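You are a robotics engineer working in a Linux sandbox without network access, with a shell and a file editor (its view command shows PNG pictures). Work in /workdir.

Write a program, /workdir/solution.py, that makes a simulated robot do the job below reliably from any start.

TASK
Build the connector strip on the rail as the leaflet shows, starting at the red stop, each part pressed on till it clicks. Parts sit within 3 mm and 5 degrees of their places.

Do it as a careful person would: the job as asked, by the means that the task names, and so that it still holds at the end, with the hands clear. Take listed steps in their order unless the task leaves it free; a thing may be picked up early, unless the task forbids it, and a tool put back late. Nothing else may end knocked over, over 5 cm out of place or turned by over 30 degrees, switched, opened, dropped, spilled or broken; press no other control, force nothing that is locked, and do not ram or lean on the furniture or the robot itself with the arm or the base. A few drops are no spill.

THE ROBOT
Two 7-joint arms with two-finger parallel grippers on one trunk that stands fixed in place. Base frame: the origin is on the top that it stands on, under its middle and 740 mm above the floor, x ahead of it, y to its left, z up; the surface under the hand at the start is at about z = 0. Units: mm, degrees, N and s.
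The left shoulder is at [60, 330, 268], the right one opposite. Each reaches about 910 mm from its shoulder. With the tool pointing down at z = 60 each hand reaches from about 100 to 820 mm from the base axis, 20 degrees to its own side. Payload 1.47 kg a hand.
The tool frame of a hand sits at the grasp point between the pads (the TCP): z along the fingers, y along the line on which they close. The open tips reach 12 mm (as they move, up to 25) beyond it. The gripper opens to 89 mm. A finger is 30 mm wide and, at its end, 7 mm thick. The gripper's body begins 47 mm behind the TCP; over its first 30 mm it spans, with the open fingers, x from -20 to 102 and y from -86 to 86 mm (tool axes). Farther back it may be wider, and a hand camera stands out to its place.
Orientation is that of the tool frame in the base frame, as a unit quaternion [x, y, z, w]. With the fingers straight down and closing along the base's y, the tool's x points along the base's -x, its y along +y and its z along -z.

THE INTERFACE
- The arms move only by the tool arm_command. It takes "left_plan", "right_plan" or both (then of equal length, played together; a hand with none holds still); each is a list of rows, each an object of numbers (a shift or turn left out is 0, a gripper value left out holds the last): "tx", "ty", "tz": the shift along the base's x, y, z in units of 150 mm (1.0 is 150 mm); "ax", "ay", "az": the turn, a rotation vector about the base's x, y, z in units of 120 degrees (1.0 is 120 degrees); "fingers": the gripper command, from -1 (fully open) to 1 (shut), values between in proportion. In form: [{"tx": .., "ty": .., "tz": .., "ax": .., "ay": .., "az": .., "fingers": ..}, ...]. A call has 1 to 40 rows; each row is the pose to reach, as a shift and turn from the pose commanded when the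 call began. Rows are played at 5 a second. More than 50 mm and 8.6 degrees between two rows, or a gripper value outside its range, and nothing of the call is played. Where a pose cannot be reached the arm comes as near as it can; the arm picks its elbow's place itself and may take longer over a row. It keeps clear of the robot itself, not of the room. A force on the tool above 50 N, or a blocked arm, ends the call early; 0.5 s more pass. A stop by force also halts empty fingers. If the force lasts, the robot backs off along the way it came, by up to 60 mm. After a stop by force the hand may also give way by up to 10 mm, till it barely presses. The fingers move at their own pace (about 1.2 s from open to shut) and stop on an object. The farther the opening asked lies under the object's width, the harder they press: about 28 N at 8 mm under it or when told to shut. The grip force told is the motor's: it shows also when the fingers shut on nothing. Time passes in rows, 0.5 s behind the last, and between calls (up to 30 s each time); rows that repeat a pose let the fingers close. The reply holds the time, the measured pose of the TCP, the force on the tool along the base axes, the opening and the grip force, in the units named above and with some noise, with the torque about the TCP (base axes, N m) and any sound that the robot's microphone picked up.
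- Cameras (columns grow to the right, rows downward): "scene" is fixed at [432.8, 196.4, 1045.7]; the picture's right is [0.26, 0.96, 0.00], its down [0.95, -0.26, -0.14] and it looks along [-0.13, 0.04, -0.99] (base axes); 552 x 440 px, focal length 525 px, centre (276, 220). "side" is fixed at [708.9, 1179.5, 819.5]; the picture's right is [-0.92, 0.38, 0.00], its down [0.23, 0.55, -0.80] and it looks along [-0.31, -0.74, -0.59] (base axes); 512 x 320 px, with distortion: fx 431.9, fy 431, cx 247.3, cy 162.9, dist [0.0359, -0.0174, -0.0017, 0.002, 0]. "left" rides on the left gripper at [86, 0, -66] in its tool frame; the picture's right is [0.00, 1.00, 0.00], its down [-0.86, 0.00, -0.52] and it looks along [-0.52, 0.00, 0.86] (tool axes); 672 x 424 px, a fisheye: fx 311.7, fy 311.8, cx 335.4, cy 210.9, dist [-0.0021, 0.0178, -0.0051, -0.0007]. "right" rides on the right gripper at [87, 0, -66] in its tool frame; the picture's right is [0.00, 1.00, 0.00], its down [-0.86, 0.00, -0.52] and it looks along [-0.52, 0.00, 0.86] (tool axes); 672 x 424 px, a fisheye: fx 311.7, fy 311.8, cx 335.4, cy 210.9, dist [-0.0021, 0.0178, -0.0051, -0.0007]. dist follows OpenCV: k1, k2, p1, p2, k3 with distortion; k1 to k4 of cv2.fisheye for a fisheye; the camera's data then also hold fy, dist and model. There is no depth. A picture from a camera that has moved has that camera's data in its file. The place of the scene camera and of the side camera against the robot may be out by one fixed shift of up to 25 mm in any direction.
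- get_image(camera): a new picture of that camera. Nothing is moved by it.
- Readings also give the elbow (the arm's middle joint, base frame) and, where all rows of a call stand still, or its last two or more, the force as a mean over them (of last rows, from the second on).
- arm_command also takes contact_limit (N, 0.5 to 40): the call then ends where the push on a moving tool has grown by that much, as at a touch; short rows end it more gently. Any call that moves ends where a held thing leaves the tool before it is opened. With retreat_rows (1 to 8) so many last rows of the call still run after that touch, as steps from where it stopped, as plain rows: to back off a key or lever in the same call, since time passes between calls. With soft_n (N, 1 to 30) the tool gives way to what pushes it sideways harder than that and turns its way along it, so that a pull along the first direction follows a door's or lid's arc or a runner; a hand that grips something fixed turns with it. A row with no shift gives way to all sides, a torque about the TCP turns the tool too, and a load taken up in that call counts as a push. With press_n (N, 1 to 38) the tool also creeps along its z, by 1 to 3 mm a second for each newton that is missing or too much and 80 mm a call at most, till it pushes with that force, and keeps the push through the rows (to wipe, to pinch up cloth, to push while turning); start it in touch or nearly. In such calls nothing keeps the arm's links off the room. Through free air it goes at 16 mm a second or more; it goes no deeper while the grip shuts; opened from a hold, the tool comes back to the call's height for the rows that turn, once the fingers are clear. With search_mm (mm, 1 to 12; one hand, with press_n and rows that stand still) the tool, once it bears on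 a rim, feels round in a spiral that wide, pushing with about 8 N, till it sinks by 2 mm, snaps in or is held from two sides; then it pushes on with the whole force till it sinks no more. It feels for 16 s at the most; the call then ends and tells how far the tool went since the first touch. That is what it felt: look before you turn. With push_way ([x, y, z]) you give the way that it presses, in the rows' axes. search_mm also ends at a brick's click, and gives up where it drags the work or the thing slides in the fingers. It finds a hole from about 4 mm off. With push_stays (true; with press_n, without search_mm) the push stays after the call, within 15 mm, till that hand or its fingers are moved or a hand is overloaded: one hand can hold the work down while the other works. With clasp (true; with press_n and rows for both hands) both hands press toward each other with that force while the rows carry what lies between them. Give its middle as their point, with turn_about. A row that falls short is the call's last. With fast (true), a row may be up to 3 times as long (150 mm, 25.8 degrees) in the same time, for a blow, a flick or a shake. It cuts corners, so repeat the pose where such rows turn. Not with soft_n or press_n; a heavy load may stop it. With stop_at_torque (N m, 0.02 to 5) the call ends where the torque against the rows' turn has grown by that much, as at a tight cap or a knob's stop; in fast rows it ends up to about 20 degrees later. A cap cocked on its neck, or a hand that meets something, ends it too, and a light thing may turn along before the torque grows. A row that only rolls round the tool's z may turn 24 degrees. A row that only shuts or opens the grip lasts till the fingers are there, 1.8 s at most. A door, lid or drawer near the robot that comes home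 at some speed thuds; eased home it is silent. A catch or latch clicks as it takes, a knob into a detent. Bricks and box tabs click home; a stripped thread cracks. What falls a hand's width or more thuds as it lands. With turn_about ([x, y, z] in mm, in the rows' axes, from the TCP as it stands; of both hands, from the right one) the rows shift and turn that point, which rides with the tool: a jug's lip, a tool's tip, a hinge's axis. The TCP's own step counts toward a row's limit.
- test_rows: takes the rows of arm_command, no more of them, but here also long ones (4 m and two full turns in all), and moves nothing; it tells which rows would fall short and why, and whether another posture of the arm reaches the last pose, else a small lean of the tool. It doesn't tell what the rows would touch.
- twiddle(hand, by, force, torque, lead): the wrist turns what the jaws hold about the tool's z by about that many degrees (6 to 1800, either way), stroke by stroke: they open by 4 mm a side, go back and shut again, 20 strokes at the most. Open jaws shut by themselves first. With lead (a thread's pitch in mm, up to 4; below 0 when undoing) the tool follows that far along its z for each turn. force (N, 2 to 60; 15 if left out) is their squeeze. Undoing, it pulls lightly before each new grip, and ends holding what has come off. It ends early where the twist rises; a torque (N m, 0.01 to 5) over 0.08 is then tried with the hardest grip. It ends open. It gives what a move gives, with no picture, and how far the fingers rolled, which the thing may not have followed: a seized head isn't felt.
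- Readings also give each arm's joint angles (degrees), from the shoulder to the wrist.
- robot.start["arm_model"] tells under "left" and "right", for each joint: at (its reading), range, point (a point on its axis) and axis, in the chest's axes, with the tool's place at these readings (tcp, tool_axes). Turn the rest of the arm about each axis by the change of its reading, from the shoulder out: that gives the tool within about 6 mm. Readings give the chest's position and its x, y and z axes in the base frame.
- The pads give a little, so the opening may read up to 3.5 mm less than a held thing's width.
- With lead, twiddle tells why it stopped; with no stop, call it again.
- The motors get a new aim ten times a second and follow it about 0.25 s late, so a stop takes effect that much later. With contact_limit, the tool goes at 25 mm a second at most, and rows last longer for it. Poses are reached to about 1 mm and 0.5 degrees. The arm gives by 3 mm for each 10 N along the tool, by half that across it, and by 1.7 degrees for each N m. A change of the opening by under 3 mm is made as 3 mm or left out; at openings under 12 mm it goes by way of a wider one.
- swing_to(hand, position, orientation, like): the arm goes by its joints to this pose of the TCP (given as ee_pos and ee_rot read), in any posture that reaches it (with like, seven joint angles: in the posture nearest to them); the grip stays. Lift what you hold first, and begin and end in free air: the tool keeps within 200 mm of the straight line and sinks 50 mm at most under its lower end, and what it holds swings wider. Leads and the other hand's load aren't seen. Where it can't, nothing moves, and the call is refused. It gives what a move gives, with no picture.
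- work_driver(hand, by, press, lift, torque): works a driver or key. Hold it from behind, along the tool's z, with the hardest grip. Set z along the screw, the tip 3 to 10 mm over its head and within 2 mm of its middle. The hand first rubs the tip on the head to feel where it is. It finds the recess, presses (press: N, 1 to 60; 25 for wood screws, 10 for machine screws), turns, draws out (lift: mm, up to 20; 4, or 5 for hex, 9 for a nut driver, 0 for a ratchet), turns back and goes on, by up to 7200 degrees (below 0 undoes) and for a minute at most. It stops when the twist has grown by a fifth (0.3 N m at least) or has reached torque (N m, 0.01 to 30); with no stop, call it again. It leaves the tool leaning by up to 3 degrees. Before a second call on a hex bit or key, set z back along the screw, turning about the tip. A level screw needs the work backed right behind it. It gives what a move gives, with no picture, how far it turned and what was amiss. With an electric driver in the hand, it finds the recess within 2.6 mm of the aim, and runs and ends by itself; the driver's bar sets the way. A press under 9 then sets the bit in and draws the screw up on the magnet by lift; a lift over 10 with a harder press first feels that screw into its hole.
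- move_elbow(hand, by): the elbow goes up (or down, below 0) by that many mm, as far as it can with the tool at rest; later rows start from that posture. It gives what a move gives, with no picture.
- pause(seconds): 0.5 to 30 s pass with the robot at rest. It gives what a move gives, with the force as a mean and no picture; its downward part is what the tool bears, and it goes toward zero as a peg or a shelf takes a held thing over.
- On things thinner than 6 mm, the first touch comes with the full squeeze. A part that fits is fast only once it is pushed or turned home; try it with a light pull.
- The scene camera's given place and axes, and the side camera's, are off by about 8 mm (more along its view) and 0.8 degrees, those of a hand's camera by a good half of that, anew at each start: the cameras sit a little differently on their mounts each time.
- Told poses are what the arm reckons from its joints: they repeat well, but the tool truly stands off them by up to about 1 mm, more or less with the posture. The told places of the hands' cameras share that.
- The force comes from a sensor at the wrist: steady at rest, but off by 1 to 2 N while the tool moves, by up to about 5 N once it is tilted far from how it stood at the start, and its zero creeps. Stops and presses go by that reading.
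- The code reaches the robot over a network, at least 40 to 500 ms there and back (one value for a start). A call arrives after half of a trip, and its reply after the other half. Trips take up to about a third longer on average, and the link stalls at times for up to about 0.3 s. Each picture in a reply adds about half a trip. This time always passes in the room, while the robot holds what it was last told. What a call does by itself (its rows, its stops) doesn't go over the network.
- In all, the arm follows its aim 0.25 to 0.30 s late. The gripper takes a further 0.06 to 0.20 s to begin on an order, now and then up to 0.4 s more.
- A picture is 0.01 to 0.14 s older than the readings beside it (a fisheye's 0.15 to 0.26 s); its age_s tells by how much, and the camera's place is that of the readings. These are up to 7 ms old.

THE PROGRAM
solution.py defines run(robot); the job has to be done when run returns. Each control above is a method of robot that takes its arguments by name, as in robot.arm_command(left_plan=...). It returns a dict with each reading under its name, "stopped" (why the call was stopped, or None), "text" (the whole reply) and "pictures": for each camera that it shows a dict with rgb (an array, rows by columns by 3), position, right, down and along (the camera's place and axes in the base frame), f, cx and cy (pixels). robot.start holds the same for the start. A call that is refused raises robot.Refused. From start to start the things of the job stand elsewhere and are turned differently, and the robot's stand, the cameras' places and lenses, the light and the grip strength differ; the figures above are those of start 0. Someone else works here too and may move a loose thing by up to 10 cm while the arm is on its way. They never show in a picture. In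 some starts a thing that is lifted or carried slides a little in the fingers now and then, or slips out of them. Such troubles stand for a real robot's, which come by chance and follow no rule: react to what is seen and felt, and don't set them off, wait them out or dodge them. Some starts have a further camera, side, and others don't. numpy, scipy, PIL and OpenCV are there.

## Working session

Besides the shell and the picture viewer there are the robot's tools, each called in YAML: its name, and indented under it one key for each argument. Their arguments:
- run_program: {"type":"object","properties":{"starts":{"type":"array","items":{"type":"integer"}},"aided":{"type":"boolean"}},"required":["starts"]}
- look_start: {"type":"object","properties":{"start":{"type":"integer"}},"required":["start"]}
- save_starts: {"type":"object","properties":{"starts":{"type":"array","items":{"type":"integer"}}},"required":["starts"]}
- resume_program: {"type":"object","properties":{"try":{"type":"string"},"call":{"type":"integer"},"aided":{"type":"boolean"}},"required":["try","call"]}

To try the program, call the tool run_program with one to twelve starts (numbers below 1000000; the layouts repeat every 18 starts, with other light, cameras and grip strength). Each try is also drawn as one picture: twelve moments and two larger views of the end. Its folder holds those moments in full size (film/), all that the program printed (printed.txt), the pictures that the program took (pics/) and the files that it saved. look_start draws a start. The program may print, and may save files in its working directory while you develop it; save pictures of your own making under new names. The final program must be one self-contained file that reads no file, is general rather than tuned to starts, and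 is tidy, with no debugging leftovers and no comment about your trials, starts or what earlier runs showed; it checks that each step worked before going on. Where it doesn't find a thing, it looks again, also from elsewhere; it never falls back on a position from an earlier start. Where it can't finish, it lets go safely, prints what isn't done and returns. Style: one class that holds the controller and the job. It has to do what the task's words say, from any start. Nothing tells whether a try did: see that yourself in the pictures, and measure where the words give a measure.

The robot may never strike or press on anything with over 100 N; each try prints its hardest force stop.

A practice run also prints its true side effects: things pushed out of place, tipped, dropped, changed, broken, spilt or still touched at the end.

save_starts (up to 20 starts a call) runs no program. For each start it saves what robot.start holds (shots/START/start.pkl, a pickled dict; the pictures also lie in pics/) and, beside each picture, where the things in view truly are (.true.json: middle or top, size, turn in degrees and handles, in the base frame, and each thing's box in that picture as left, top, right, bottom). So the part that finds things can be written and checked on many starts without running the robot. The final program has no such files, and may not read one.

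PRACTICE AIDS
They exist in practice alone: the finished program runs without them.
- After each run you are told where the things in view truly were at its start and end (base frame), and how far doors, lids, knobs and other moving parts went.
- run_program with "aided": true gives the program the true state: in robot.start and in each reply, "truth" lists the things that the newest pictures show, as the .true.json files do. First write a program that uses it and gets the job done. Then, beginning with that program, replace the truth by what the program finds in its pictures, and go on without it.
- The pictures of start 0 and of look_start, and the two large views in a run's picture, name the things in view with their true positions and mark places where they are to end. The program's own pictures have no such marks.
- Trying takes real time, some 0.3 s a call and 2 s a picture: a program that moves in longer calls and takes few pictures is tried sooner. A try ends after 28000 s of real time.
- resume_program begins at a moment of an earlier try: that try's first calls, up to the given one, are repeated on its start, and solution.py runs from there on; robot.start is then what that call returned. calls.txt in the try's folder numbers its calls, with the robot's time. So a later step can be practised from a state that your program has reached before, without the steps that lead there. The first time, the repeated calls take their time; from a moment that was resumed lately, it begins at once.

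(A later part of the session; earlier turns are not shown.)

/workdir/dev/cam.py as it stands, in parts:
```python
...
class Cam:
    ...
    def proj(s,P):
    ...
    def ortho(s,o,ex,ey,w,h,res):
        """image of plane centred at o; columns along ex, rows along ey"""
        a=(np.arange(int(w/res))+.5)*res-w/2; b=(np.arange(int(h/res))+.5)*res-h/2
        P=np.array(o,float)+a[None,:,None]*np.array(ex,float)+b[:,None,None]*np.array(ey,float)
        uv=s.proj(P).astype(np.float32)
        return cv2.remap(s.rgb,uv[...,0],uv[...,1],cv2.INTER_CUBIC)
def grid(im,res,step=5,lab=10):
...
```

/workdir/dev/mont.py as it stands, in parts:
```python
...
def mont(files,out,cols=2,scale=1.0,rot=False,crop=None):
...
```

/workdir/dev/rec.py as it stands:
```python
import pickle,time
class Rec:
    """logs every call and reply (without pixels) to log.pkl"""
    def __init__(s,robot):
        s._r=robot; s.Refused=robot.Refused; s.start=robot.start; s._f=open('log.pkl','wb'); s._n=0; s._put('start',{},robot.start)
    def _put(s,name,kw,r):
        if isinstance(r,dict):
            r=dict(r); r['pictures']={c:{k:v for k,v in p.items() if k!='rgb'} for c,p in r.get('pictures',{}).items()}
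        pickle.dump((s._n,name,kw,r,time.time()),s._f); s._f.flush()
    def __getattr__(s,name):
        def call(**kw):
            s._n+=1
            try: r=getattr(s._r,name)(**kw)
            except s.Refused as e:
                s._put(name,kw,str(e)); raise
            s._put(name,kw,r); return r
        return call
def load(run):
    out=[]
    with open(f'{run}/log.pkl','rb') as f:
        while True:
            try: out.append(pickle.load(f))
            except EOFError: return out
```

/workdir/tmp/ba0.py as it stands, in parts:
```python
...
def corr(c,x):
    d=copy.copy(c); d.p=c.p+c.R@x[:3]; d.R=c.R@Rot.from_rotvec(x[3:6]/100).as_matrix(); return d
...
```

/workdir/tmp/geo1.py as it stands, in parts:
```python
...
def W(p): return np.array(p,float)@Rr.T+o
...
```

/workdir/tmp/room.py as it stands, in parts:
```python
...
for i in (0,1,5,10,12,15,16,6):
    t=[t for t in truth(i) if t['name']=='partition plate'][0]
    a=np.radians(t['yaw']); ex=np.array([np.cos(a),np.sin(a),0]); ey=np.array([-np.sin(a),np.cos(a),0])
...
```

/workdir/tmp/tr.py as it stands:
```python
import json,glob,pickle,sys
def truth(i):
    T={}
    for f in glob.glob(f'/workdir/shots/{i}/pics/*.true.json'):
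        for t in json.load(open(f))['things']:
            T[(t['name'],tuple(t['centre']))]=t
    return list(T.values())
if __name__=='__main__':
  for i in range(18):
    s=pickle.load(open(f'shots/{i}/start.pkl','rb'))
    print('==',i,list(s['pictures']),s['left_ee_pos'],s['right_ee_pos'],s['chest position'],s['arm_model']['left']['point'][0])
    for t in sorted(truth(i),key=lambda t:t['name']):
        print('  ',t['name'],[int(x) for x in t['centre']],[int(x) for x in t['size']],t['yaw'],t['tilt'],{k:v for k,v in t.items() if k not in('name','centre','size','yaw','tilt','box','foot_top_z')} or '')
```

View /workdir/tmp/a.png

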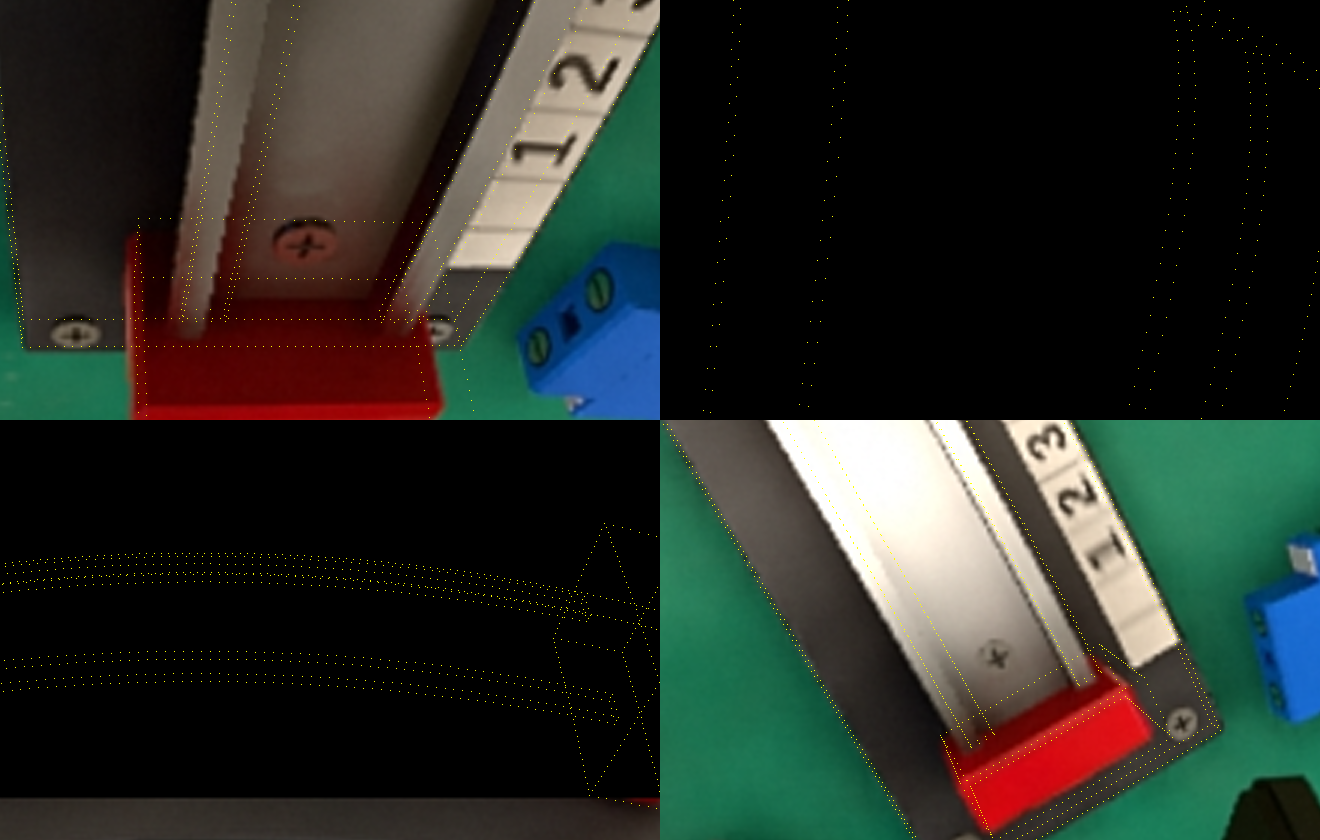

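```bash
cd /workdir; cat > tmp/geo2.py <<'E'
import sys; sys.path[:0]=['dev','tmp']
from geo1 import *
from scipy.ndimage import map_coordinates, gaussian_filter
Cs=[corr(c,x) for c in C]+[corr(Cam.load('runs/006_start1/pics/031_left'),x)]
# photo-consistent line location: for line along rail x at (y,z): mean signed gradient across in every view
def score(mk,A,B,ch=lambda im:np.log(im.mean(2)+10),d=None):
    S=np.zeros((len(A),len(B)))
    for c in Cs:
        g=gaussian_filter(ch(c.rgb.astype(float)),.6)
        P=np.array([[mk(a,b) for b in B] for a in A])
        u1=c.proj(W(P+d));u0=c.proj(W(P-d))
        f=lambda u:map_coordinates(g,[u[...,1],u[...,0]],order=1,cval=np.nan)
        v=(f(u1)-f(u0))/np.linalg.norm(u1-u0,axis=-1)
        v=np.nan_to_num(np.nanmedian(v,-1))
        S+=v/(abs(v).max()+1e-9)
    return S
def best(name,S,A,B,sg):
    i,j=np.unravel_index((S*sg).argmax(),S.shape); print(name,'%.2f z %.2f'%(A[i],B[j]),'%.2f'%S[i,j])
import warnings; warnings.simplefilter('ignore')
xs=np.linspace(-60,80,40); Z=np.arange(18,30,.25)
line=lambda a,b:np.c_[xs,0*xs+a,0*xs+b]
A=np.arange(15,25,.1); best('flange +y outer',score(line,A,Z,d=np.array([0,.3,0])),A,Z,-1)
A=np.arange(-20,-11,.1); best('flange -y outer',score(line,A,Z,d=np.array([0,.3,0])),A,Z,1)
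Z=np.arange(0,10,.25);xs=np.linspace(-100,100,40)
green=lambda im:(im[...,1]-im[...,0])
A=np.arange(38,48,.1); best('plate +y',score(line,A,Z,green,d=np.array([0,.3,0])),A,Z,1)
A=np.arange(-48,-38,.1); best('plate -y',score(line,A,Z,green,d=np.array([0,.3,0])),A,Z,-1)
ys=np.linspace(-38,38,30); cross=lambda a,b:np.c_[0*ys+a,ys,0*ys+b]
A=np.arange(104,114,.1); best('plate +x',score(cross,A,Z,green,d=np.array([.3,0,0])),A,Z,1)
A=-A; best('plate -x',score(cross,A,Z,green,d=np.array([.3,0,0])),A,Z,-1)
red=lambda im:(im[...,0]-im[...,1]); ys=np.linspace(-15,20,20); Z=np.arange(28,50,.25)
A=np.arange(-78,-66,.1); best('stop top inner',score(cross,A,Z,red,d=np.array([.3,0,0])),A,Z,-1)
A=np.arange(-92,-80,.1); best('stop top outer',score(cross,A,Z,red,d=np.array([.3,0,0])),A,Z,1)
xs=np.linspace(-84,-76,10)
A=np.arange(18,30,.1); best('stop top +y',score(line,A,Z,red,d=np.array([0,.3,0])),A,Z,-1)
A=np.arange(-26,-14,.1); best('stop top -y',score(line,A,Z,red,d=np.array([0,.3,0])),A,Z,1)
ims=[grid(Cs[i].ortho(W([0,0,z]),[0,-1,0],[-1,0,0],230,92,.17),.17)[:,:,::-1] for i,z in((6,24),(6,6.))]
mont(ims,'tmp/a.png',1)
E
python tmp/geo2.py
```

```text
flange +y outer 20.50 z 26.00 -9.35
flange -y outer -15.30 z 26.50 5.72
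plate +y 42.70 z 5.00 9.17
plate -y -43.40 z 5.75 -8.83
plate +x 109.90 z 6.00 8.76
plate -x -110.20 z 5.75 -7.24
stop top inner -70.10 z 36.75 -6.82
stop top outer -85.10 z 37.50 9.44
stop top +y 24.50 z 36.75 -9.38
stop top -y -19.90 z 36.75 9.55
```

View /workdir/tmp/a.png

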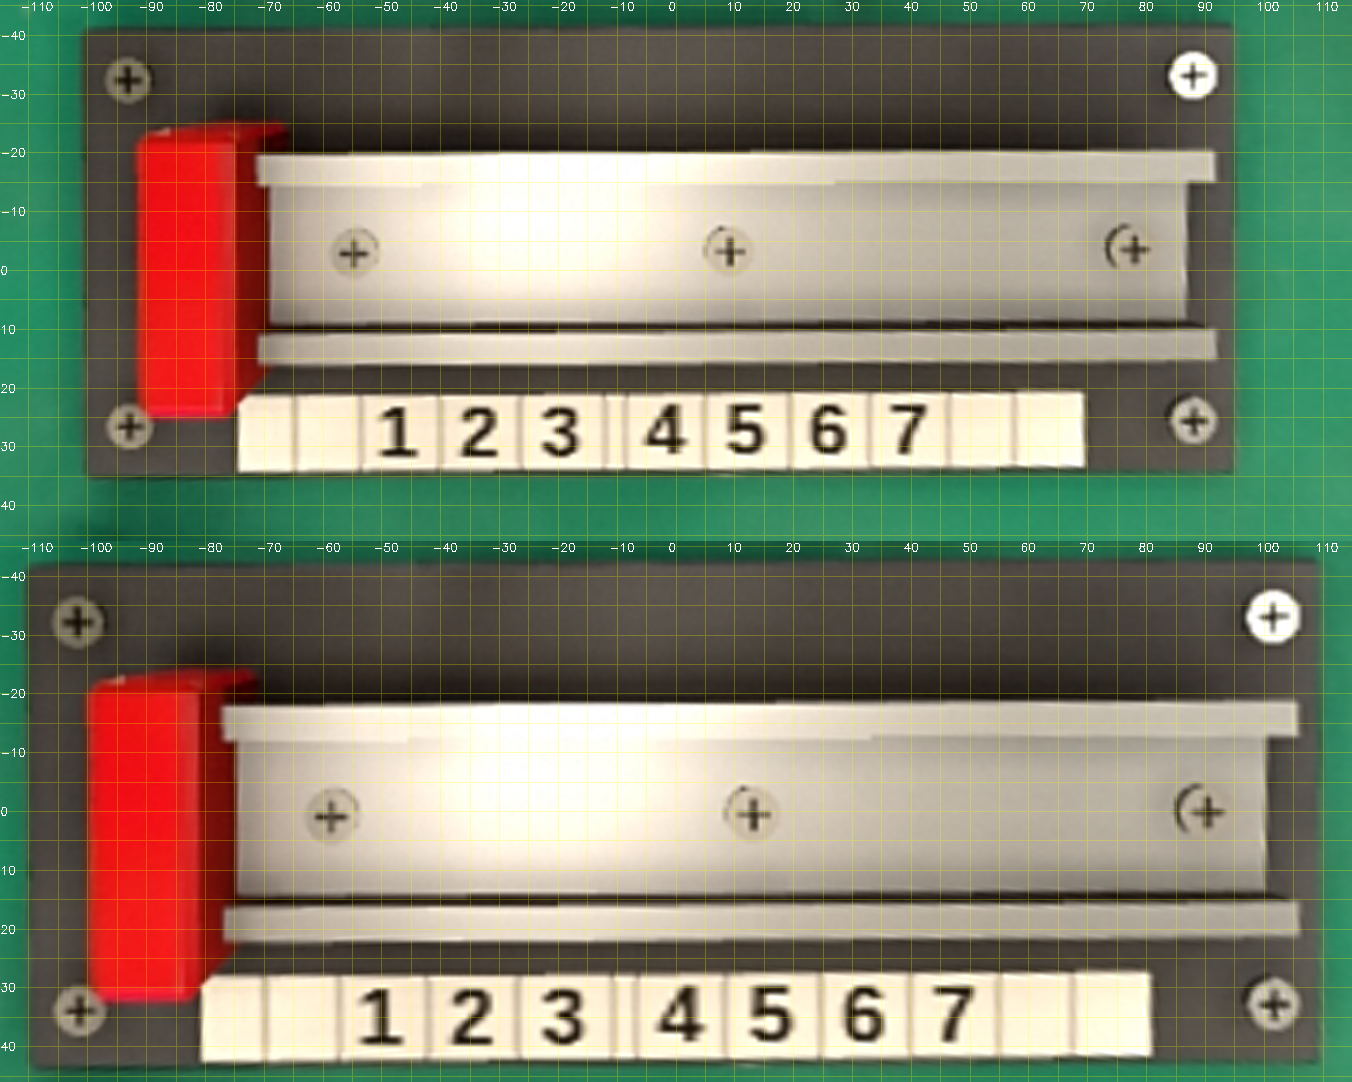

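```bash
cd /workdir; python - <<'E'
import sys,pickle; sys.path[:0]=['dev','tmp']
from rec import load
import numpy as np
L=load('runs/006_start1'); prev=None
for n,name,kw,r,t in L:
    if isinstance(r,dict) and 'time_s' in r:
        if name=='swing_to' and prev:
            h=kw['hand']; dq=np.array(r[h+'_joint angles'])-prev[h+'_joint angles']
            print(n,'dt %.1f'%(r['time_s']-prev['time_s']),'maxdq %.0f'%abs(dq).max(),'dp %.0f'%np.linalg.norm(np.array(r[h+'_ee_pos'])-prev[h+'_ee_pos']),'err',np.round(np.array(r[h+'_ee_pos'])-kw['position'],1),'like err %.1f'%abs(np.array(r[h+'_joint angles'])-kw['like']).max())
        prev=r
print([r['text'] for n,name,kw,r,t in L if name=='swing_to'][0])
s=L[0][3]; print(s['arm_model']['right']); print(s['arm_model']['left']['axis'])
E
cat tmp/ov.py | head -40
```

```text
2 dt 5.1 maxdq 225 dp 233 err [ 0.5  0.2 -0.2] like err 0.7
4 dt 1.5 maxdq 27 dp 194 err [ 0.1 -0.6 -0.2] like err 1.8
8 dt 2.0 maxdq 57 dp 34 err [-0.2  0.6  0. ] like err 1.4
12 dt 2.7 maxdq 97 dp 17 err [-0.3 -0.1  0.1] like err 1.6
16 dt 2.4 maxdq 82 dp 17 err [ 0.  -0.1  0.3] like err 1.1
20 dt 1.7 maxdq 46 dp 52 err [0.4 0.4 0.4] like err 10.5
24 dt 2.1 maxdq 66 dp 21 err [ 0.  -0.6  0.4] like err 2.1
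28 dt 3.2 maxdq 124 dp 163 err [ 0.9  0.2 -0.1] like err 4.8
32 dt 3.2 maxdq 125 dp 41 err [ 0.2  0.3 -0.2] like err 1.3
36 dt 2.2 maxdq 71 dp 251 err [-0.1 -0.4 -0.5] like err 1.5
40 dt 3.2 maxdq 121 dp 269 err [-0.6  0.3 -0.6] like err 0.6
83 dt 2.5 maxdq 45 dp 307 err [ 0.9  1.2 -0.7] like err 6.6
89 dt 0.9 maxdq 3 dp 23 err [0.1 0.3 0.1] like err 1.8
95 dt 1.2 maxdq 17 dp 83 err [0.4 0.2 0.4] like err 3.3
101 dt 2.0 maxdq 18 dp 90 err [ 0.3  0.7 -0.4] like err 5.4
107 dt 2.0 maxdq 63 dp 428 err [-0.3  0.4  0.3] like err 0.2
109 dt 1.6 maxdq 39 dp 310 err [-0.5  0.6  0. ] like err 0.3
113 dt 2.0 maxdq 63 dp 38 err [-0.5  0.1  0.3] like err 2.9
117 dt 3.1 maxdq 121 dp 40 err [ 0.2  0.3 -0.3] like err 0.7
121 dt 3.1 maxdq 118 dp 104 err [0.4 0.1 0. ] like err 1.9
125 dt 1.2 maxdq 17 dp 128 err [-0.2 -0.2 -0.2] like err 1.9
129 dt 2.5 maxdq 87 dp 33 err [ 0.1  0.1 -0.1] like err 0.5
time_s: 6.5
left_ee_pos: [330.1, 8.9, 330.0]
left_ee_rot: [0.0, 1.0, 0.0, 0.0]
left_wrist_force: [0.1, -0.1, -0.2]
left_torque: [0.01, 0.01, 0.0]
left_opening: 88.9
left_gripper_force: 0.0
left_joint angles: [31.9, -12.1, 16.0, 112.5, 3.4, 79.2, -133.1]
left_elbow: [41.8, 324.1, 565.1]
right_ee_pos: [330.5, -519.8, 329.8]
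right_ee_rot: [-0.5, 0.866, 0.0, -0.001]
right_wrist_force: [0.1, 0.4, 0.1]
right_torque: [-0.06, 0.02, 0.0]
right_opening: 88.9
right_gripper_force: 0.1
right_joint angles: [-34.5, -28.8, -0.4, 127.2, -0.3, 81.7, 85.3]
right_elbow: [-19.1, -275.9, 550.0]
chest position: [0.3, -0.0, 268.0]
chest axes: [[1.0, 0.0, 0.0], [0.0, 1.0, 0.0], [0.0, 0.0, 1.0]]
{'at': [69.77, -50.24, -39.24, 129.4, -29.11, 93.22, -139.53], 'range': [[-175.0, 175.0], [-116.0, 118.0], [-175.0, 175.0], [-3.0, 181.0], [-175.0, 175.0], [-95.0, 178.0], [-175.0, 175.0]], 'point': [[60.0, -330.0, 0.0], [60.0, -330.0, 0.0], [-17.9, -541.3, 187.4], [22.3, -528.4, 218.7], [304.2, -337.6, 304.8], [304.2, -337.6, 304.8], [361.8, -288.3, 207.7]], 'axis': [[0.0, 0.0, 1.0], [-0.9383, 0.3458, 0.0], [-0.2658, -0.7213, 0.6396], [-0.5869, 0.6474, 0.4862], [0.7597, 0.648, 0.0542], [-0.649, 0.7608, 0.0005], [-0.0018, -0.0009, -1.0]], 'slides': [False, False, False, False, False, False, False], 'tcp': [361.5, -288.5, 57.9], 'tool_axes': [[-1.0, 0.0001, 0.0018], [0.0001, 1.0, -0.0009], [-0.0018, -0.0009, -1.0]]}
[[0.0, 0.0, -1.0], [0.4678, 0.8838, 0.0], [-0.1105, 0.0585, -0.9922], [0.6337, 0.7732, -0.025], [-0.7555, 0.6255, 0.1947], [0.6378, 0.7702, 0.0002], [0.0005, -0.0007, 1.0]]
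import sys,pickle; sys.path[:0]=['dev','tmp']
from cam import *; from mont import *; from kin import *
# (link, x,y,z, r) in zero posture, relative to the shoulder
S=[(1,0,0,-90,52),(1,0,0,-40,52),(1,0,0,0,55),(2,0,70,0,58),(2,0,70,60,55),(2,0,45,110,55),(2,0,0,150,52),(3,0,0,200,50),(3,20,0,250,52),(3,52,0,293,52),
(4,52,-65,293,52),(4,20,-65,335,50),(4,-25,-45,385,48),(4,-25,0,420,46),(5,-25,0,470,44),(5,-25,30,520,40),(5,-25,58,570,36),(5,-25,62,635,42),(6,-25,0,635,44),(6,-65,0,635,42),(6,-101,0,640,44),(6,-101,0,690,44),(7,-101,0,735,42)]
G=[(0,-20,-115,38),(0,20,-115,38),(0,-25,-70,28),(0,25,-70,28),(86,0,-70,22),(60,0,-95,10)]
M=[(0,0,25,50),(0,0,70,40),(55,0,105,32),(0,0,105,32),(-70,0,100,45)]+[(-i*0.,0,110+i,26) for i in range(50,700,70)]
def spheres(a,q):
    R=np.eye(3);o=np.zeros(3);out=[]
    for j in range(7):
        p=R@a.P[j]+o;R=R@rodr(a.A[j],np.array(q[j]));o=p-R@a.P[j]
        out+=[(R@(a.P[0]+s[1:4])+o,s[4]) for s in S if s[0]==j+1]
    t=R@a.t+o;T=R@a.T
    return out+[(t+T@g[:3],g[3]) for g in G]
ims=[]
for i,c in((3,'side'),(10,'side'),(16,'side'),(17,'side'),(12,'scene'),(6,'scene')):
    s=pickle.load(open(f'shots/{i}/start.pkl','rb')); C=Cam(s['pictures'][c]); k=1.7
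    im=cv2.resize(C.rgb[:,:,::-1],None,fx=k,fy=k,interpolation=cv2.INTER_CUBIC)
    L=[(np.array(m[:3]),m[3]) for m in M]
    for h in('left','right'):
        a=Arm(s['arm_model'][h],np.array(s['chest position'])); L+=spheres(a,np.radians(s[h+'_joint angles']))
    for p,r in L:
        z=(p-C.p)@C.R[:,2]
        if z>50: cv2.circle(im,tuple((C.proj(p)*k).astype(int)),int(r*C.fx/z*k),(0,0,255),1)
    ims.append(im[:560])
mont(ims,'tmp/a.png',2)
```

save_starts:
  starts: [18,19,20,37,55,1001]

```text
shots/18: start.pkl, pics/000_scene.true.json, pics/000_right.true.json, pics/000_left.true.json, pics/000_side.true.json
shots/19: start.pkl, pics/000_scene.true.json, pics/000_right.true.json, pics/000_left.true.json, pics/000_side.true.json
shots/20: start.pkl, pics/000_scene.true.json, pics/000_right.true.json, pics/000_left.true.json, pics/000_side.true.json
shots/37: start.pkl, pics/000_scene.true.json, pics/000_right.true.json, pics/000_left.true.json, pics/000_side.true.json
shots/55: start.pkl, pics/000_scene.true.json, pics/000_right.true.json, pics/000_left.true.json, pics/000_side.true.json
shots/1001: start.pkl, pics/000_scene.true.json, pics/000_right.true.json, pics/000_left.true.json, pics/000_side.true.json
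```

```bash
cd /workdir; python - <<'E'
import sys,pickle; sys.path[:0]=['dev','tmp']
from tr import truth
for i in (0,18,1,19,37,55,11,1001):
    s=pickle.load(open(f'shots/{i}/start.pkl','rb'))
    print(i,s['left_ee_pos'],s['right_ee_pos'],[(t['name'][:7],[int(v) for v in t['centre']],t['yaw']) for t in sorted(truth(i),key=lambda t:(t['name'],t['centre'])) if t['name'][:4] in('part','leaf','mark','end ')])
E
```

```text
0 [354.1, 534.0, 326.6] [389.1, 46.3, 312.3] [('end cla', [386, 136, 6], 95.0), ('end cla', [547, 443, 6], -18.0), ('leaflet', [578, 59, 133], -134.0), ('marker ', [82, -161, 6], 165.0), ('partiti', [267, 65, 34], -135.0)]
18 [368.7, 473.9, 359.9] [384.6, 71.7, 324.0] [('end cla', [386, 136, 6], 95.0), ('end cla', [547, 443, 6], -18.0), ('leaflet', [578, 59, 133], -134.0), ('marker ', [82, -161, 6], 165.0), ('partiti', [267, 65, 34], -135.0)]
1 [462.6, 8.9, 314.7] [361.6, -288.8, 325.9] [('end cla', [335, -99, 6], 13.0), ('end cla', [380, -171, 6], -80.0), ('leaflet', [532, -34, 133], -88.0), ('marker ', [360, -365, 6], 158.0), ('partiti', [293, -215, 34], -90.0)]
19 [457.7, 67.2, 252.1] [377.3, -267.4, 347.0] [('end cla', [335, -99, 6], 13.0), ('end cla', [380, -171, 6], -80.0), ('leaflet', [532, -34, 133], -88.0), ('marker ', [360, -365, 6], 158.0), ('partiti', [293, -215, 34], -90.0)]
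37 [385.0, 72.6, 320.5] [476.9, -417.2, 278.2] [('end cla', [335, -99, 6], 13.0), ('end cla', [380, -171, 6], -80.0), ('leaflet', [532, -34, 133], -88.0), ('marker ', [360, -365, 6], 158.0), ('partiti', [293, -215, 34], -90.0)]
55 [462.0, 23.3, 359.1] [484.2, -345.5, 253.2] [('end cla', [335, -99, 6], 13.0), ('end cla', [380, -171, 6], -80.0), ('leaflet', [532, -34, 133], -88.0), ('marker ', [360, -365, 6], 158.0), ('partiti', [293, -215, 34], -90.0)]
11 [463.0, 11.0, 264.4] [412.3, -339.7, 256.8] [('end cla', [66, -129, 6], 23.0), ('end cla', [336, 95, 6], 12.0), ('leaflet', [554, -2, 133], -83.0), ('marker ', [228, -437, 6], 168.0), ('partiti', [293, -215, 34], -90.0)]
1001 [387.2, 61.5, 335.9] [406.7, -346.0, 273.5] [('end cla', [66, -129, 6], 23.0), ('end cla', [336, 95, 6], 12.0), ('leaflet', [554, -2, 133], -83.0), ('marker ', [228, -437, 6], 168.0), ('partiti', [293, -215, 34], -90.0)]
```

```bash
mkdir -p /workdir/src; cd /workdir; cat > src/10_head.py <<'E'
"""Builds the connector strip of the leaflet on the mounting rail.

Lengths are in mm and poses are 4 x 4 matrices. The rail's frame has x along the rail, away
from the red stop, and z up from the bench. A part's frame has x across its width, y through
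its thickness and z up from the tips of its feet or pins.
"""
import itertools
from types import SimpleNamespace as Record

import cv2
import numpy as np
from scipy.optimize import least_squares
from scipy.spatial.transform import Rotation

HANDS = ("left", "right")
FULL_OPENING = 88.8
UP = np.array([0.0, 0.0, 1.0])

# Balls round the right arm standing straight up: link, place from the shoulder, radius.
ARM_BALLS = np.array([
    (1, 0, 0, -60, 56), (1, 0, 0, 0, 60), (2, 0, 60, 0, 62), (2, 0, 60, 60, 60),
    (2, 0, 48, 115, 58), (2, 0, 10, 160, 58), (3, 0, 0, 205, 55), (3, 22, 0, 252, 56),
    (3, 52, 5, 293, 58), (4, 52, -58, 293, 58), (4, 20, -58, 338, 56), (4, -18, -42, 385, 56),
    (4, -25, 0, 425, 50), (5, -25, 0, 475, 47), (5, -25, -18, 525, 48), (5, -25, -58, 575, 48),
    (5, -25, -62, 635, 52), (6, -25, 0, 635, 52), (6, -62, 0, 640, 50), (6, -101, 0, 640, 52),
    (6, -101, 0, 690, 48), (6, -101, 0, 730, 46)], float)
# Balls round the gripper's body and its camera, in the tool frame.
BODY_BALLS = np.array([
    (0, -20, -120, 43), (0, 20, -120, 43), (0, -32, -90, 32), (0, 0, -90, 34), (0, 32, -90, 32),
    (0, -40, -64, 23), (0, -14, -64, 23), (0, 14, -64, 23), (0, 40, -64, 23),
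    (88, 0, -70, 27), (66, 0, -98, 18), (46, 0, -122, 18)], float)
JOINT_ROOM = np.radians([[-166, 166], [-106, 108], [-150, 150], [10, 173], [-160, 160],
                         [-86, 166], [-159, 159]])


def mirrored(x0, x1, thickness, z0, z1):
    """Two boxes (x0, x1, y0, y1, z0, z1), one on each side of a part's middle."""
    half = thickness / 2
    return [(x0, x1, -half, half, z0, z1), (-x1, -x0, -half, half, z0, z1)]


def centred(width, thickness, z0, z1):
    """One box on a part's middle."""
    return [(-width / 2, width / 2, -thickness / 2, thickness / 2, z0, z1)]


def shape(colour, boxes, grip_width, grip_height):
    """A kind of part. Its first box is its body; it is set in place held grip_width wide."""
    boxes = np.array(boxes, float)
    return Record(colour=colour, boxes=boxes, grip_width=grip_width, grip_height=grip_height,
                  width=2 * boxes[:, 1].max(), thickness=2 * boxes[:, 3].max(),
                  height=boxes[:, 5].max())


TERMINAL = centred(54, 15, 9, 34.3) + centred(34, 15, 34.3, 51) + mirrored(17.9, 27, 15, 0, 9)
CLAMP = centred(50, 12, 9, 28) + centred(34, 12, 28, 44) + mirrored(17.9, 25, 12, 0, 9)
PARTITION = centred(56, 4, 9, 61) + mirrored(17.9, 28, 4, 0, 9)
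LONG_BRIDGE = centred(42.8, 8, 12, 27) + centred(5, 4, 0, 12) + mirrored(12.9, 17.9, 4, 0, 12)
SHORT_BRIDGE = centred(27.4, 8, 12, 27) + mirrored(5.2, 10.2, 4, 0, 12)
TAG = centred(30, 11, 12, 30) + centred(4, 4, 0, 12)
SHAPES = {
    "end clamp": shape("black", CLAMP, 34, 34),
    "phase terminal": shape("pale", TERMINAL, 34, 41.5),
    "neutral terminal": shape("blue", TERMINAL, 34, 41.5),
    "earth terminal": shape("green", TERMINAL, 34, 41.5),
    "partition plate": shape("orange", PARTITION, 56, 52),
    "red bridge": shape("red", LONG_BRIDGE, 42.8, 20),
    "blue bridge": shape("blue", SHORT_BRIDGE, 27.4, 20),
    "marker tag": shape("pale", TAG, 30, 20.5),
}

# The leaflet's steps: kind, middle along the rail, height of its lowest tips when it is home.
STEPS = [
    ("end clamp", -63.8, 17), ("phase terminal", -49.9, 17), ("phase terminal", -34.5, 17),
    ("phase terminal", -19.1, 17), ("partition plate", -9.2, 17),
    ("neutral terminal", 0.7, 17), ("neutral terminal", 16.1, 17), ("earth terminal", 31.5, 17),
    ("earth terminal", 46.9, 17), ("end clamp", 60.8, 17), ("red bridge", -34.5, 56),
    ("blue bridge", 8.4, 56), ("marker tag", 60.8, 49)]

# The fixtures, as boxes in their own frames.
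PLATE = (-110, 110, -45.8, 40.2, 0, 6)
RAIL = (-70, 92, -17.5, 17.5, 6, 26)
STOP = (-85, -70, -22, 22, 6, 37)
HOLDER = (-103, 103, -34, 34, 0, 20)
BENCH = (-600, 590, -310, 490)


def shift(x, y=0.0, z=0.0):
    pose = np.eye(4)
    pose[:3, 3] = x if np.ndim(x) else (x, y, z)
    return pose


def turn(axis, degrees):
    """A turn about "x", "y", "z" or a unit vector."""
    axis = np.eye(3)["xyz".index(axis)] if isinstance(axis, str) else np.asarray(axis)
    pose = np.eye(4)
    pose[:3, :3] = rotations(axis, np.radians(degrees))
    return pose


def rotations(axis, angles):
    cross = np.array([[0, -axis[2], axis[1]], [axis[2], 0, -axis[0]], [-axis[1], axis[0], 0]])
    angles = np.asarray(angles)[..., None, None]
    return np.eye(3) + np.sin(angles) * cross + (1 - np.cos(angles)) * (cross @ cross)


def frame(x, z, origin=(0, 0, 0)):
    pose = shift(np.asarray(origin, float))
    pose[:3, :3] = np.column_stack([x, np.cross(z, x), z])
    return pose


def carry(pose, points):
    """Points of a frame, or of a stack of frames, in the frame that holds it."""
    points = np.asarray(points, float)
    moved = points @ np.swapaxes(pose[..., :3, :3], -1, -2)
    return moved + (pose[..., :3, 3] if pose.ndim == 2 else pose[..., None, :3, 3])


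def difference(start, goal):
    """The shift and the rotation vector (degrees) from one pose to another."""
    rotation = Rotation.from_matrix(goal[:3, :3] @ start[:3, :3].T)
    return goal[:3, 3] - start[:3, 3], rotation.as_rotvec(degrees=True)


def corners(boxes):
    boxes = np.reshape(boxes, (-1, 3, 2))
    picks = np.array(list(itertools.product((0, 1), repeat=3)))
    return boxes[:, np.arange(3), picks]


def solids(boxes, pose=np.eye(4), radius=0.0):
    """Rounded boxes as rows: the map into each box (12), its half sizes (3) and the radius."""
    boxes = np.reshape(boxes, (-1, 3, 2)).astype(float)
    maps = np.tile(np.linalg.inv(pose)[:3], (len(boxes), 1, 1))
    maps[:, :, 3] -= boxes.mean(2)
    return np.column_stack([maps.reshape(-1, 12), np.ptp(boxes, axis=2) / 2,
                            np.broadcast_to(radius, len(boxes))]).astype(np.float32)


def distance(points, things):
    """From each point to the nearest of the solids; below zero inside of one."""
    flat = points.reshape(-1, 3).astype(np.float32)
    result = np.empty(len(flat), np.float32)
    for at in range(0, len(flat), 4096):
        chunk = flat[at:at + 4096].T
        out = [np.abs(things[:, 4 * i:4 * i + 3] @ chunk + things[:, 4 * i + 3, None])
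               - things[:, 12 + i, None] for i in range(3)]
        inside = np.minimum(np.maximum(np.maximum(out[0], out[1]), out[2]), 0)
        outside = np.sqrt(sum(np.maximum(side, 0) ** 2 for side in out))
        result[at:at + 4096] = (outside + inside - things[:, 15, None]).min(0)
    return result.reshape(points.shape[:-1])


def tip_reach(opening):
    """How far the finger tips stand out beyond the TCP."""
    return np.sqrt(55.0 ** 2 - (opening / 2 - 9) ** 2) - 30


def finger_balls(opening):
    """Balls (x, y, z, radius) that fill both fingers, in the tool frame."""
    balls = [(x, 3.5, z, 3.5) for x in (-11.5, -4, 4, 11.5) for z in (-3.5, -10.5, -17.5)]
    balls += [(x, y, z, 0) for x in (-15, 0, 15) for y, z in ((0, 0), (7, 0), (0, -12), (9, -20))]
    balls += [(x, 8, z, 9) for x in (-7, 7) for z in (-30, -42)]
    balls += [(0, 16, -58, 18), (0, 24, -76, 19)]
    balls = np.array(balls, float) + (0, opening / 2, tip_reach(opening), 0)
    return np.vstack([balls, balls * (1, -1, 1, 1)])


def make_arm(model, chest, side):
    """An arm's joint axes, tool and balls with all joints at zero; side is 1 for the right."""
    points = np.array(model["point"], float) + chest
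    axes = np.array(model["axis"], float)
    axes /= np.linalg.norm(axes, axis=1)[:, None]
    tool = shift(np.array(model["tcp"]) + chest)
    tool[:3, :3] = Rotation.from_matrix(np.transpose(model["tool_axes"])).as_matrix()
    for joint, angle in enumerate(model["at"]):
        back = shift(points[joint]) @ turn(axes[joint], -angle) @ shift(-points[joint])
        points[joint + 1:] = carry(back, points[joint + 1:])
        axes[joint + 1:] = axes[joint + 1:] @ back[:3, :3].T
        tool = back @ tool
    return Record(points=points, axes=axes, tool=tool, shoulder=points[0],
                  balls=points[0] + ARM_BALLS[:, 1:4] * (1, side, 1))


def link_poses(arm, joints):
    """For rows of joint angles (radians): how each of the seven links has moved from zero."""
    joints = np.atleast_2d(joints)
    poses = np.tile(np.eye(4), (len(joints), 7, 1, 1))
    for joint in range(7):
        rotation = rotations(arm.axes[joint], joints[:, joint])
        poses[:, joint, :3, :3] = rotation
        poses[:, joint, :3, 3] = arm.points[joint] - rotation @ arm.points[joint]
        if joint:
            poses[:, joint] = poses[:, joint - 1] @ poses[:, joint]
    return poses


def tool_poses(arm, joints):
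    return link_poses(arm, joints)[:, 6] @ arm.tool


def solve_joints(arm, goals, joints, weights=np.ones(7), rounds=14):
    """Least joint motion from the given rows to the goals, and whether each got there."""
    joints = np.array(np.atleast_2d(joints))
    for _ in range(rounds):
        links = link_poses(arm, joints)
        tool = links[:, 6] @ arm.tool
        twist = np.cross(tool[:, :3, :3], goals[..., :3, :3], axis=-2).sum(-1) / 2
        error = np.hstack([(goals[..., :3, 3] - tool[:, :3, 3]) / 300, twist])
        size = np.linalg.norm(error, axis=1)
        if size.max() < 2e-4:
            break
        axes = np.einsum("njab,jb->nja", links[..., :3, :3], arm.axes)
        points = np.einsum("njab,jb->nja", links[..., :3, :3], arm.points) + links[..., :3, 3]
        levers = np.cross(axes, tool[:, None, :3, 3] - points) / 300
        columns = np.concatenate([levers, axes], 2) * weights[:, None]
        normal = np.swapaxes(columns, 1, 2) @ columns + 2e-4 * np.eye(6)
        error *= np.minimum(1, 0.35 / np.maximum(size, 1e-9))[:, None]
        joints += weights * (columns @ np.linalg.solve(normal, error[..., None]))[..., 0]
    facing = (tool[:, :3, :3] * goals[..., :3, :3]).sum((-1, -2)) > 2
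    return joints, (size < 1e-3) & facing


def postures(arm, goals, swivels):
    """Joint rows that reach the goals, by swivel (third joint) and wrist side; and their goals."""
    index, swivel, wrist = (a.ravel() for a in np.meshgrid(
        np.arange(len(goals)), np.radians(swivels), (1, -1), indexing="ij"))
    goals, side = goals[index], arm.axes[0, 2]
    out = goals[:, :3, 3] - 246 * goals[:, :3, 2] - arm.shoulder
    level = np.maximum(np.hypot(out[:, 0], out[:, 1]) - 50 * np.abs(goals[:, 2, 2]), 60)
    span = np.clip(np.hypot(level, out[:, 2]), 130, 635)
    upper, fore = 297.7, 351.2
    joints = np.zeros((len(goals), 7))
    joints[:, 1] = (np.arctan2(level, out[:, 2]) - 0.177
                    - np.arccos((upper ** 2 + span ** 2 - fore ** 2) / (2 * upper * span)))
    joints[:, 2] = swivel
    joints[:, 3] = 0.4 + np.arccos((span ** 2 - upper ** 2 - fore ** 2) / (2 * upper * fore))
    centre = carry(link_poses(arm, joints)[:, 3], arm.points[5:6])[:, 0] - arm.shoulder
    joints[:, 0] = side * (np.arctan2(out[:, 1], out[:, 0]) - np.arctan2(centre[:, 1], centre[:, 0]))
    rest = np.swapaxes(link_poses(arm, joints)[:, 3, :3, :3], 1, 2) @ goals[:, :3, :3] @ arm.tool[:3, :3].T
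    joints[:, 4] = side * np.arctan2(wrist * rest[:, 1, 2], wrist * rest[:, 0, 2])
    joints[:, 5] = arm.axes[5, 1] * wrist * np.arccos(np.clip(rest[:, 2, 2], -1, 1))
    joints[:, 6] = side * np.arctan2(wrist * rest[:, 2, 1], -wrist * rest[:, 2, 0])
    joints, reached = solve_joints(arm, goals, joints, np.array([1, 1, 0, 1, 1, 1, 1.0]), 18)
    joints = (joints + np.pi) % (2 * np.pi) - np.pi
    keep = reached & within_limits(joints)
    return joints[keep], index[keep]


def within_limits(joints):
    return ((joints > JOINT_ROOM[:, 0]) & (joints < JOINT_ROOM[:, 1])).all(-1)
E
cat > tmp/t1.py <<'E'
exec(open('src/10_head.py').read())
import pickle,time
s=pickle.load(open('shots/1/start.pkl','rb'))
np.set_printoptions(precision=2,suppress=True,linewidth=150)
for h,side in(('left',-1),('right',1)):
    a=make_arm(s['arm_model'][h],np.array(s['chest position']),side); print(a.axes.round(2).tolist(),a.tool)
    print(tool_poses(a,np.radians(s[h+'_joint angles']))[0,:3,3],s[h+'_ee_pos'])
    rng=np.random.default_rng(0)
    q=rng.uniform(np.radians([-150,-60,0,30,-150,-80,-150]),np.radians([150,90,0,170,150,160,150]),(400,7))
    G=tool_poses(a,q); ok=(G[:,2,3]<200)&(G[:,2,3]>0)&(G[:,2,2]<0); G=G[ok]; q=q[ok]
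    t=time.time(); Q,i=postures(a,G,[0]); print(len(G),len(set(i)),len(Q),'same',(abs(Q-q[i]).max(1)<.02).sum(),time.time()-t)
    t=time.time(); Q,i=postures(a,G,[-70,-35,0,35,70]); print(len(G),len(set(i)),len(Q),time.time()-t)
E
python tmp/t1.py
```

```text
[[0.0, 0.0, -1.0], [0.0, 1.0, 0.0], [-0.0, 0.0, -1.0], [-0.0, 1.0, -0.0], [-0.0, 0.0, -1.0], [-0.0, 1.0, 0.0], [-0.0, 0.0, -1.0]] [[  -1.      0.      0.    -40.63]
 [  -0.     -1.     -0.    330.  ]
 [   0.     -0.      1.   1150.32]
 [   0.      0.      0.      1.  ]]
[463.19   9.36 314.47] [462.6, 8.9, 314.7]
43 43 72 same 42 0.01802229881286621
43 43 274 0.049993276596069336
[[0.0, 0.0, 1.0], [0.0, 1.0, 0.0], [0.0, -0.0, 1.0], [-0.0, 1.0, 0.0], [-0.0, -0.0, 1.0], [-0.0, 1.0, 0.0], [-0.0, -0.0, 1.0]] [[  -1.      0.     -0.    -40.66]
 [  -0.     -1.     -0.   -329.94]
 [  -0.     -0.      1.   1150.21]
 [   0.      0.      0.      1.  ]]
[ 361.78 -288.07  325.97] [361.6, -288.8, 325.9]
43 43 72 same 42 0.014557123184204102
43 43 274 0.04244804382324219
```

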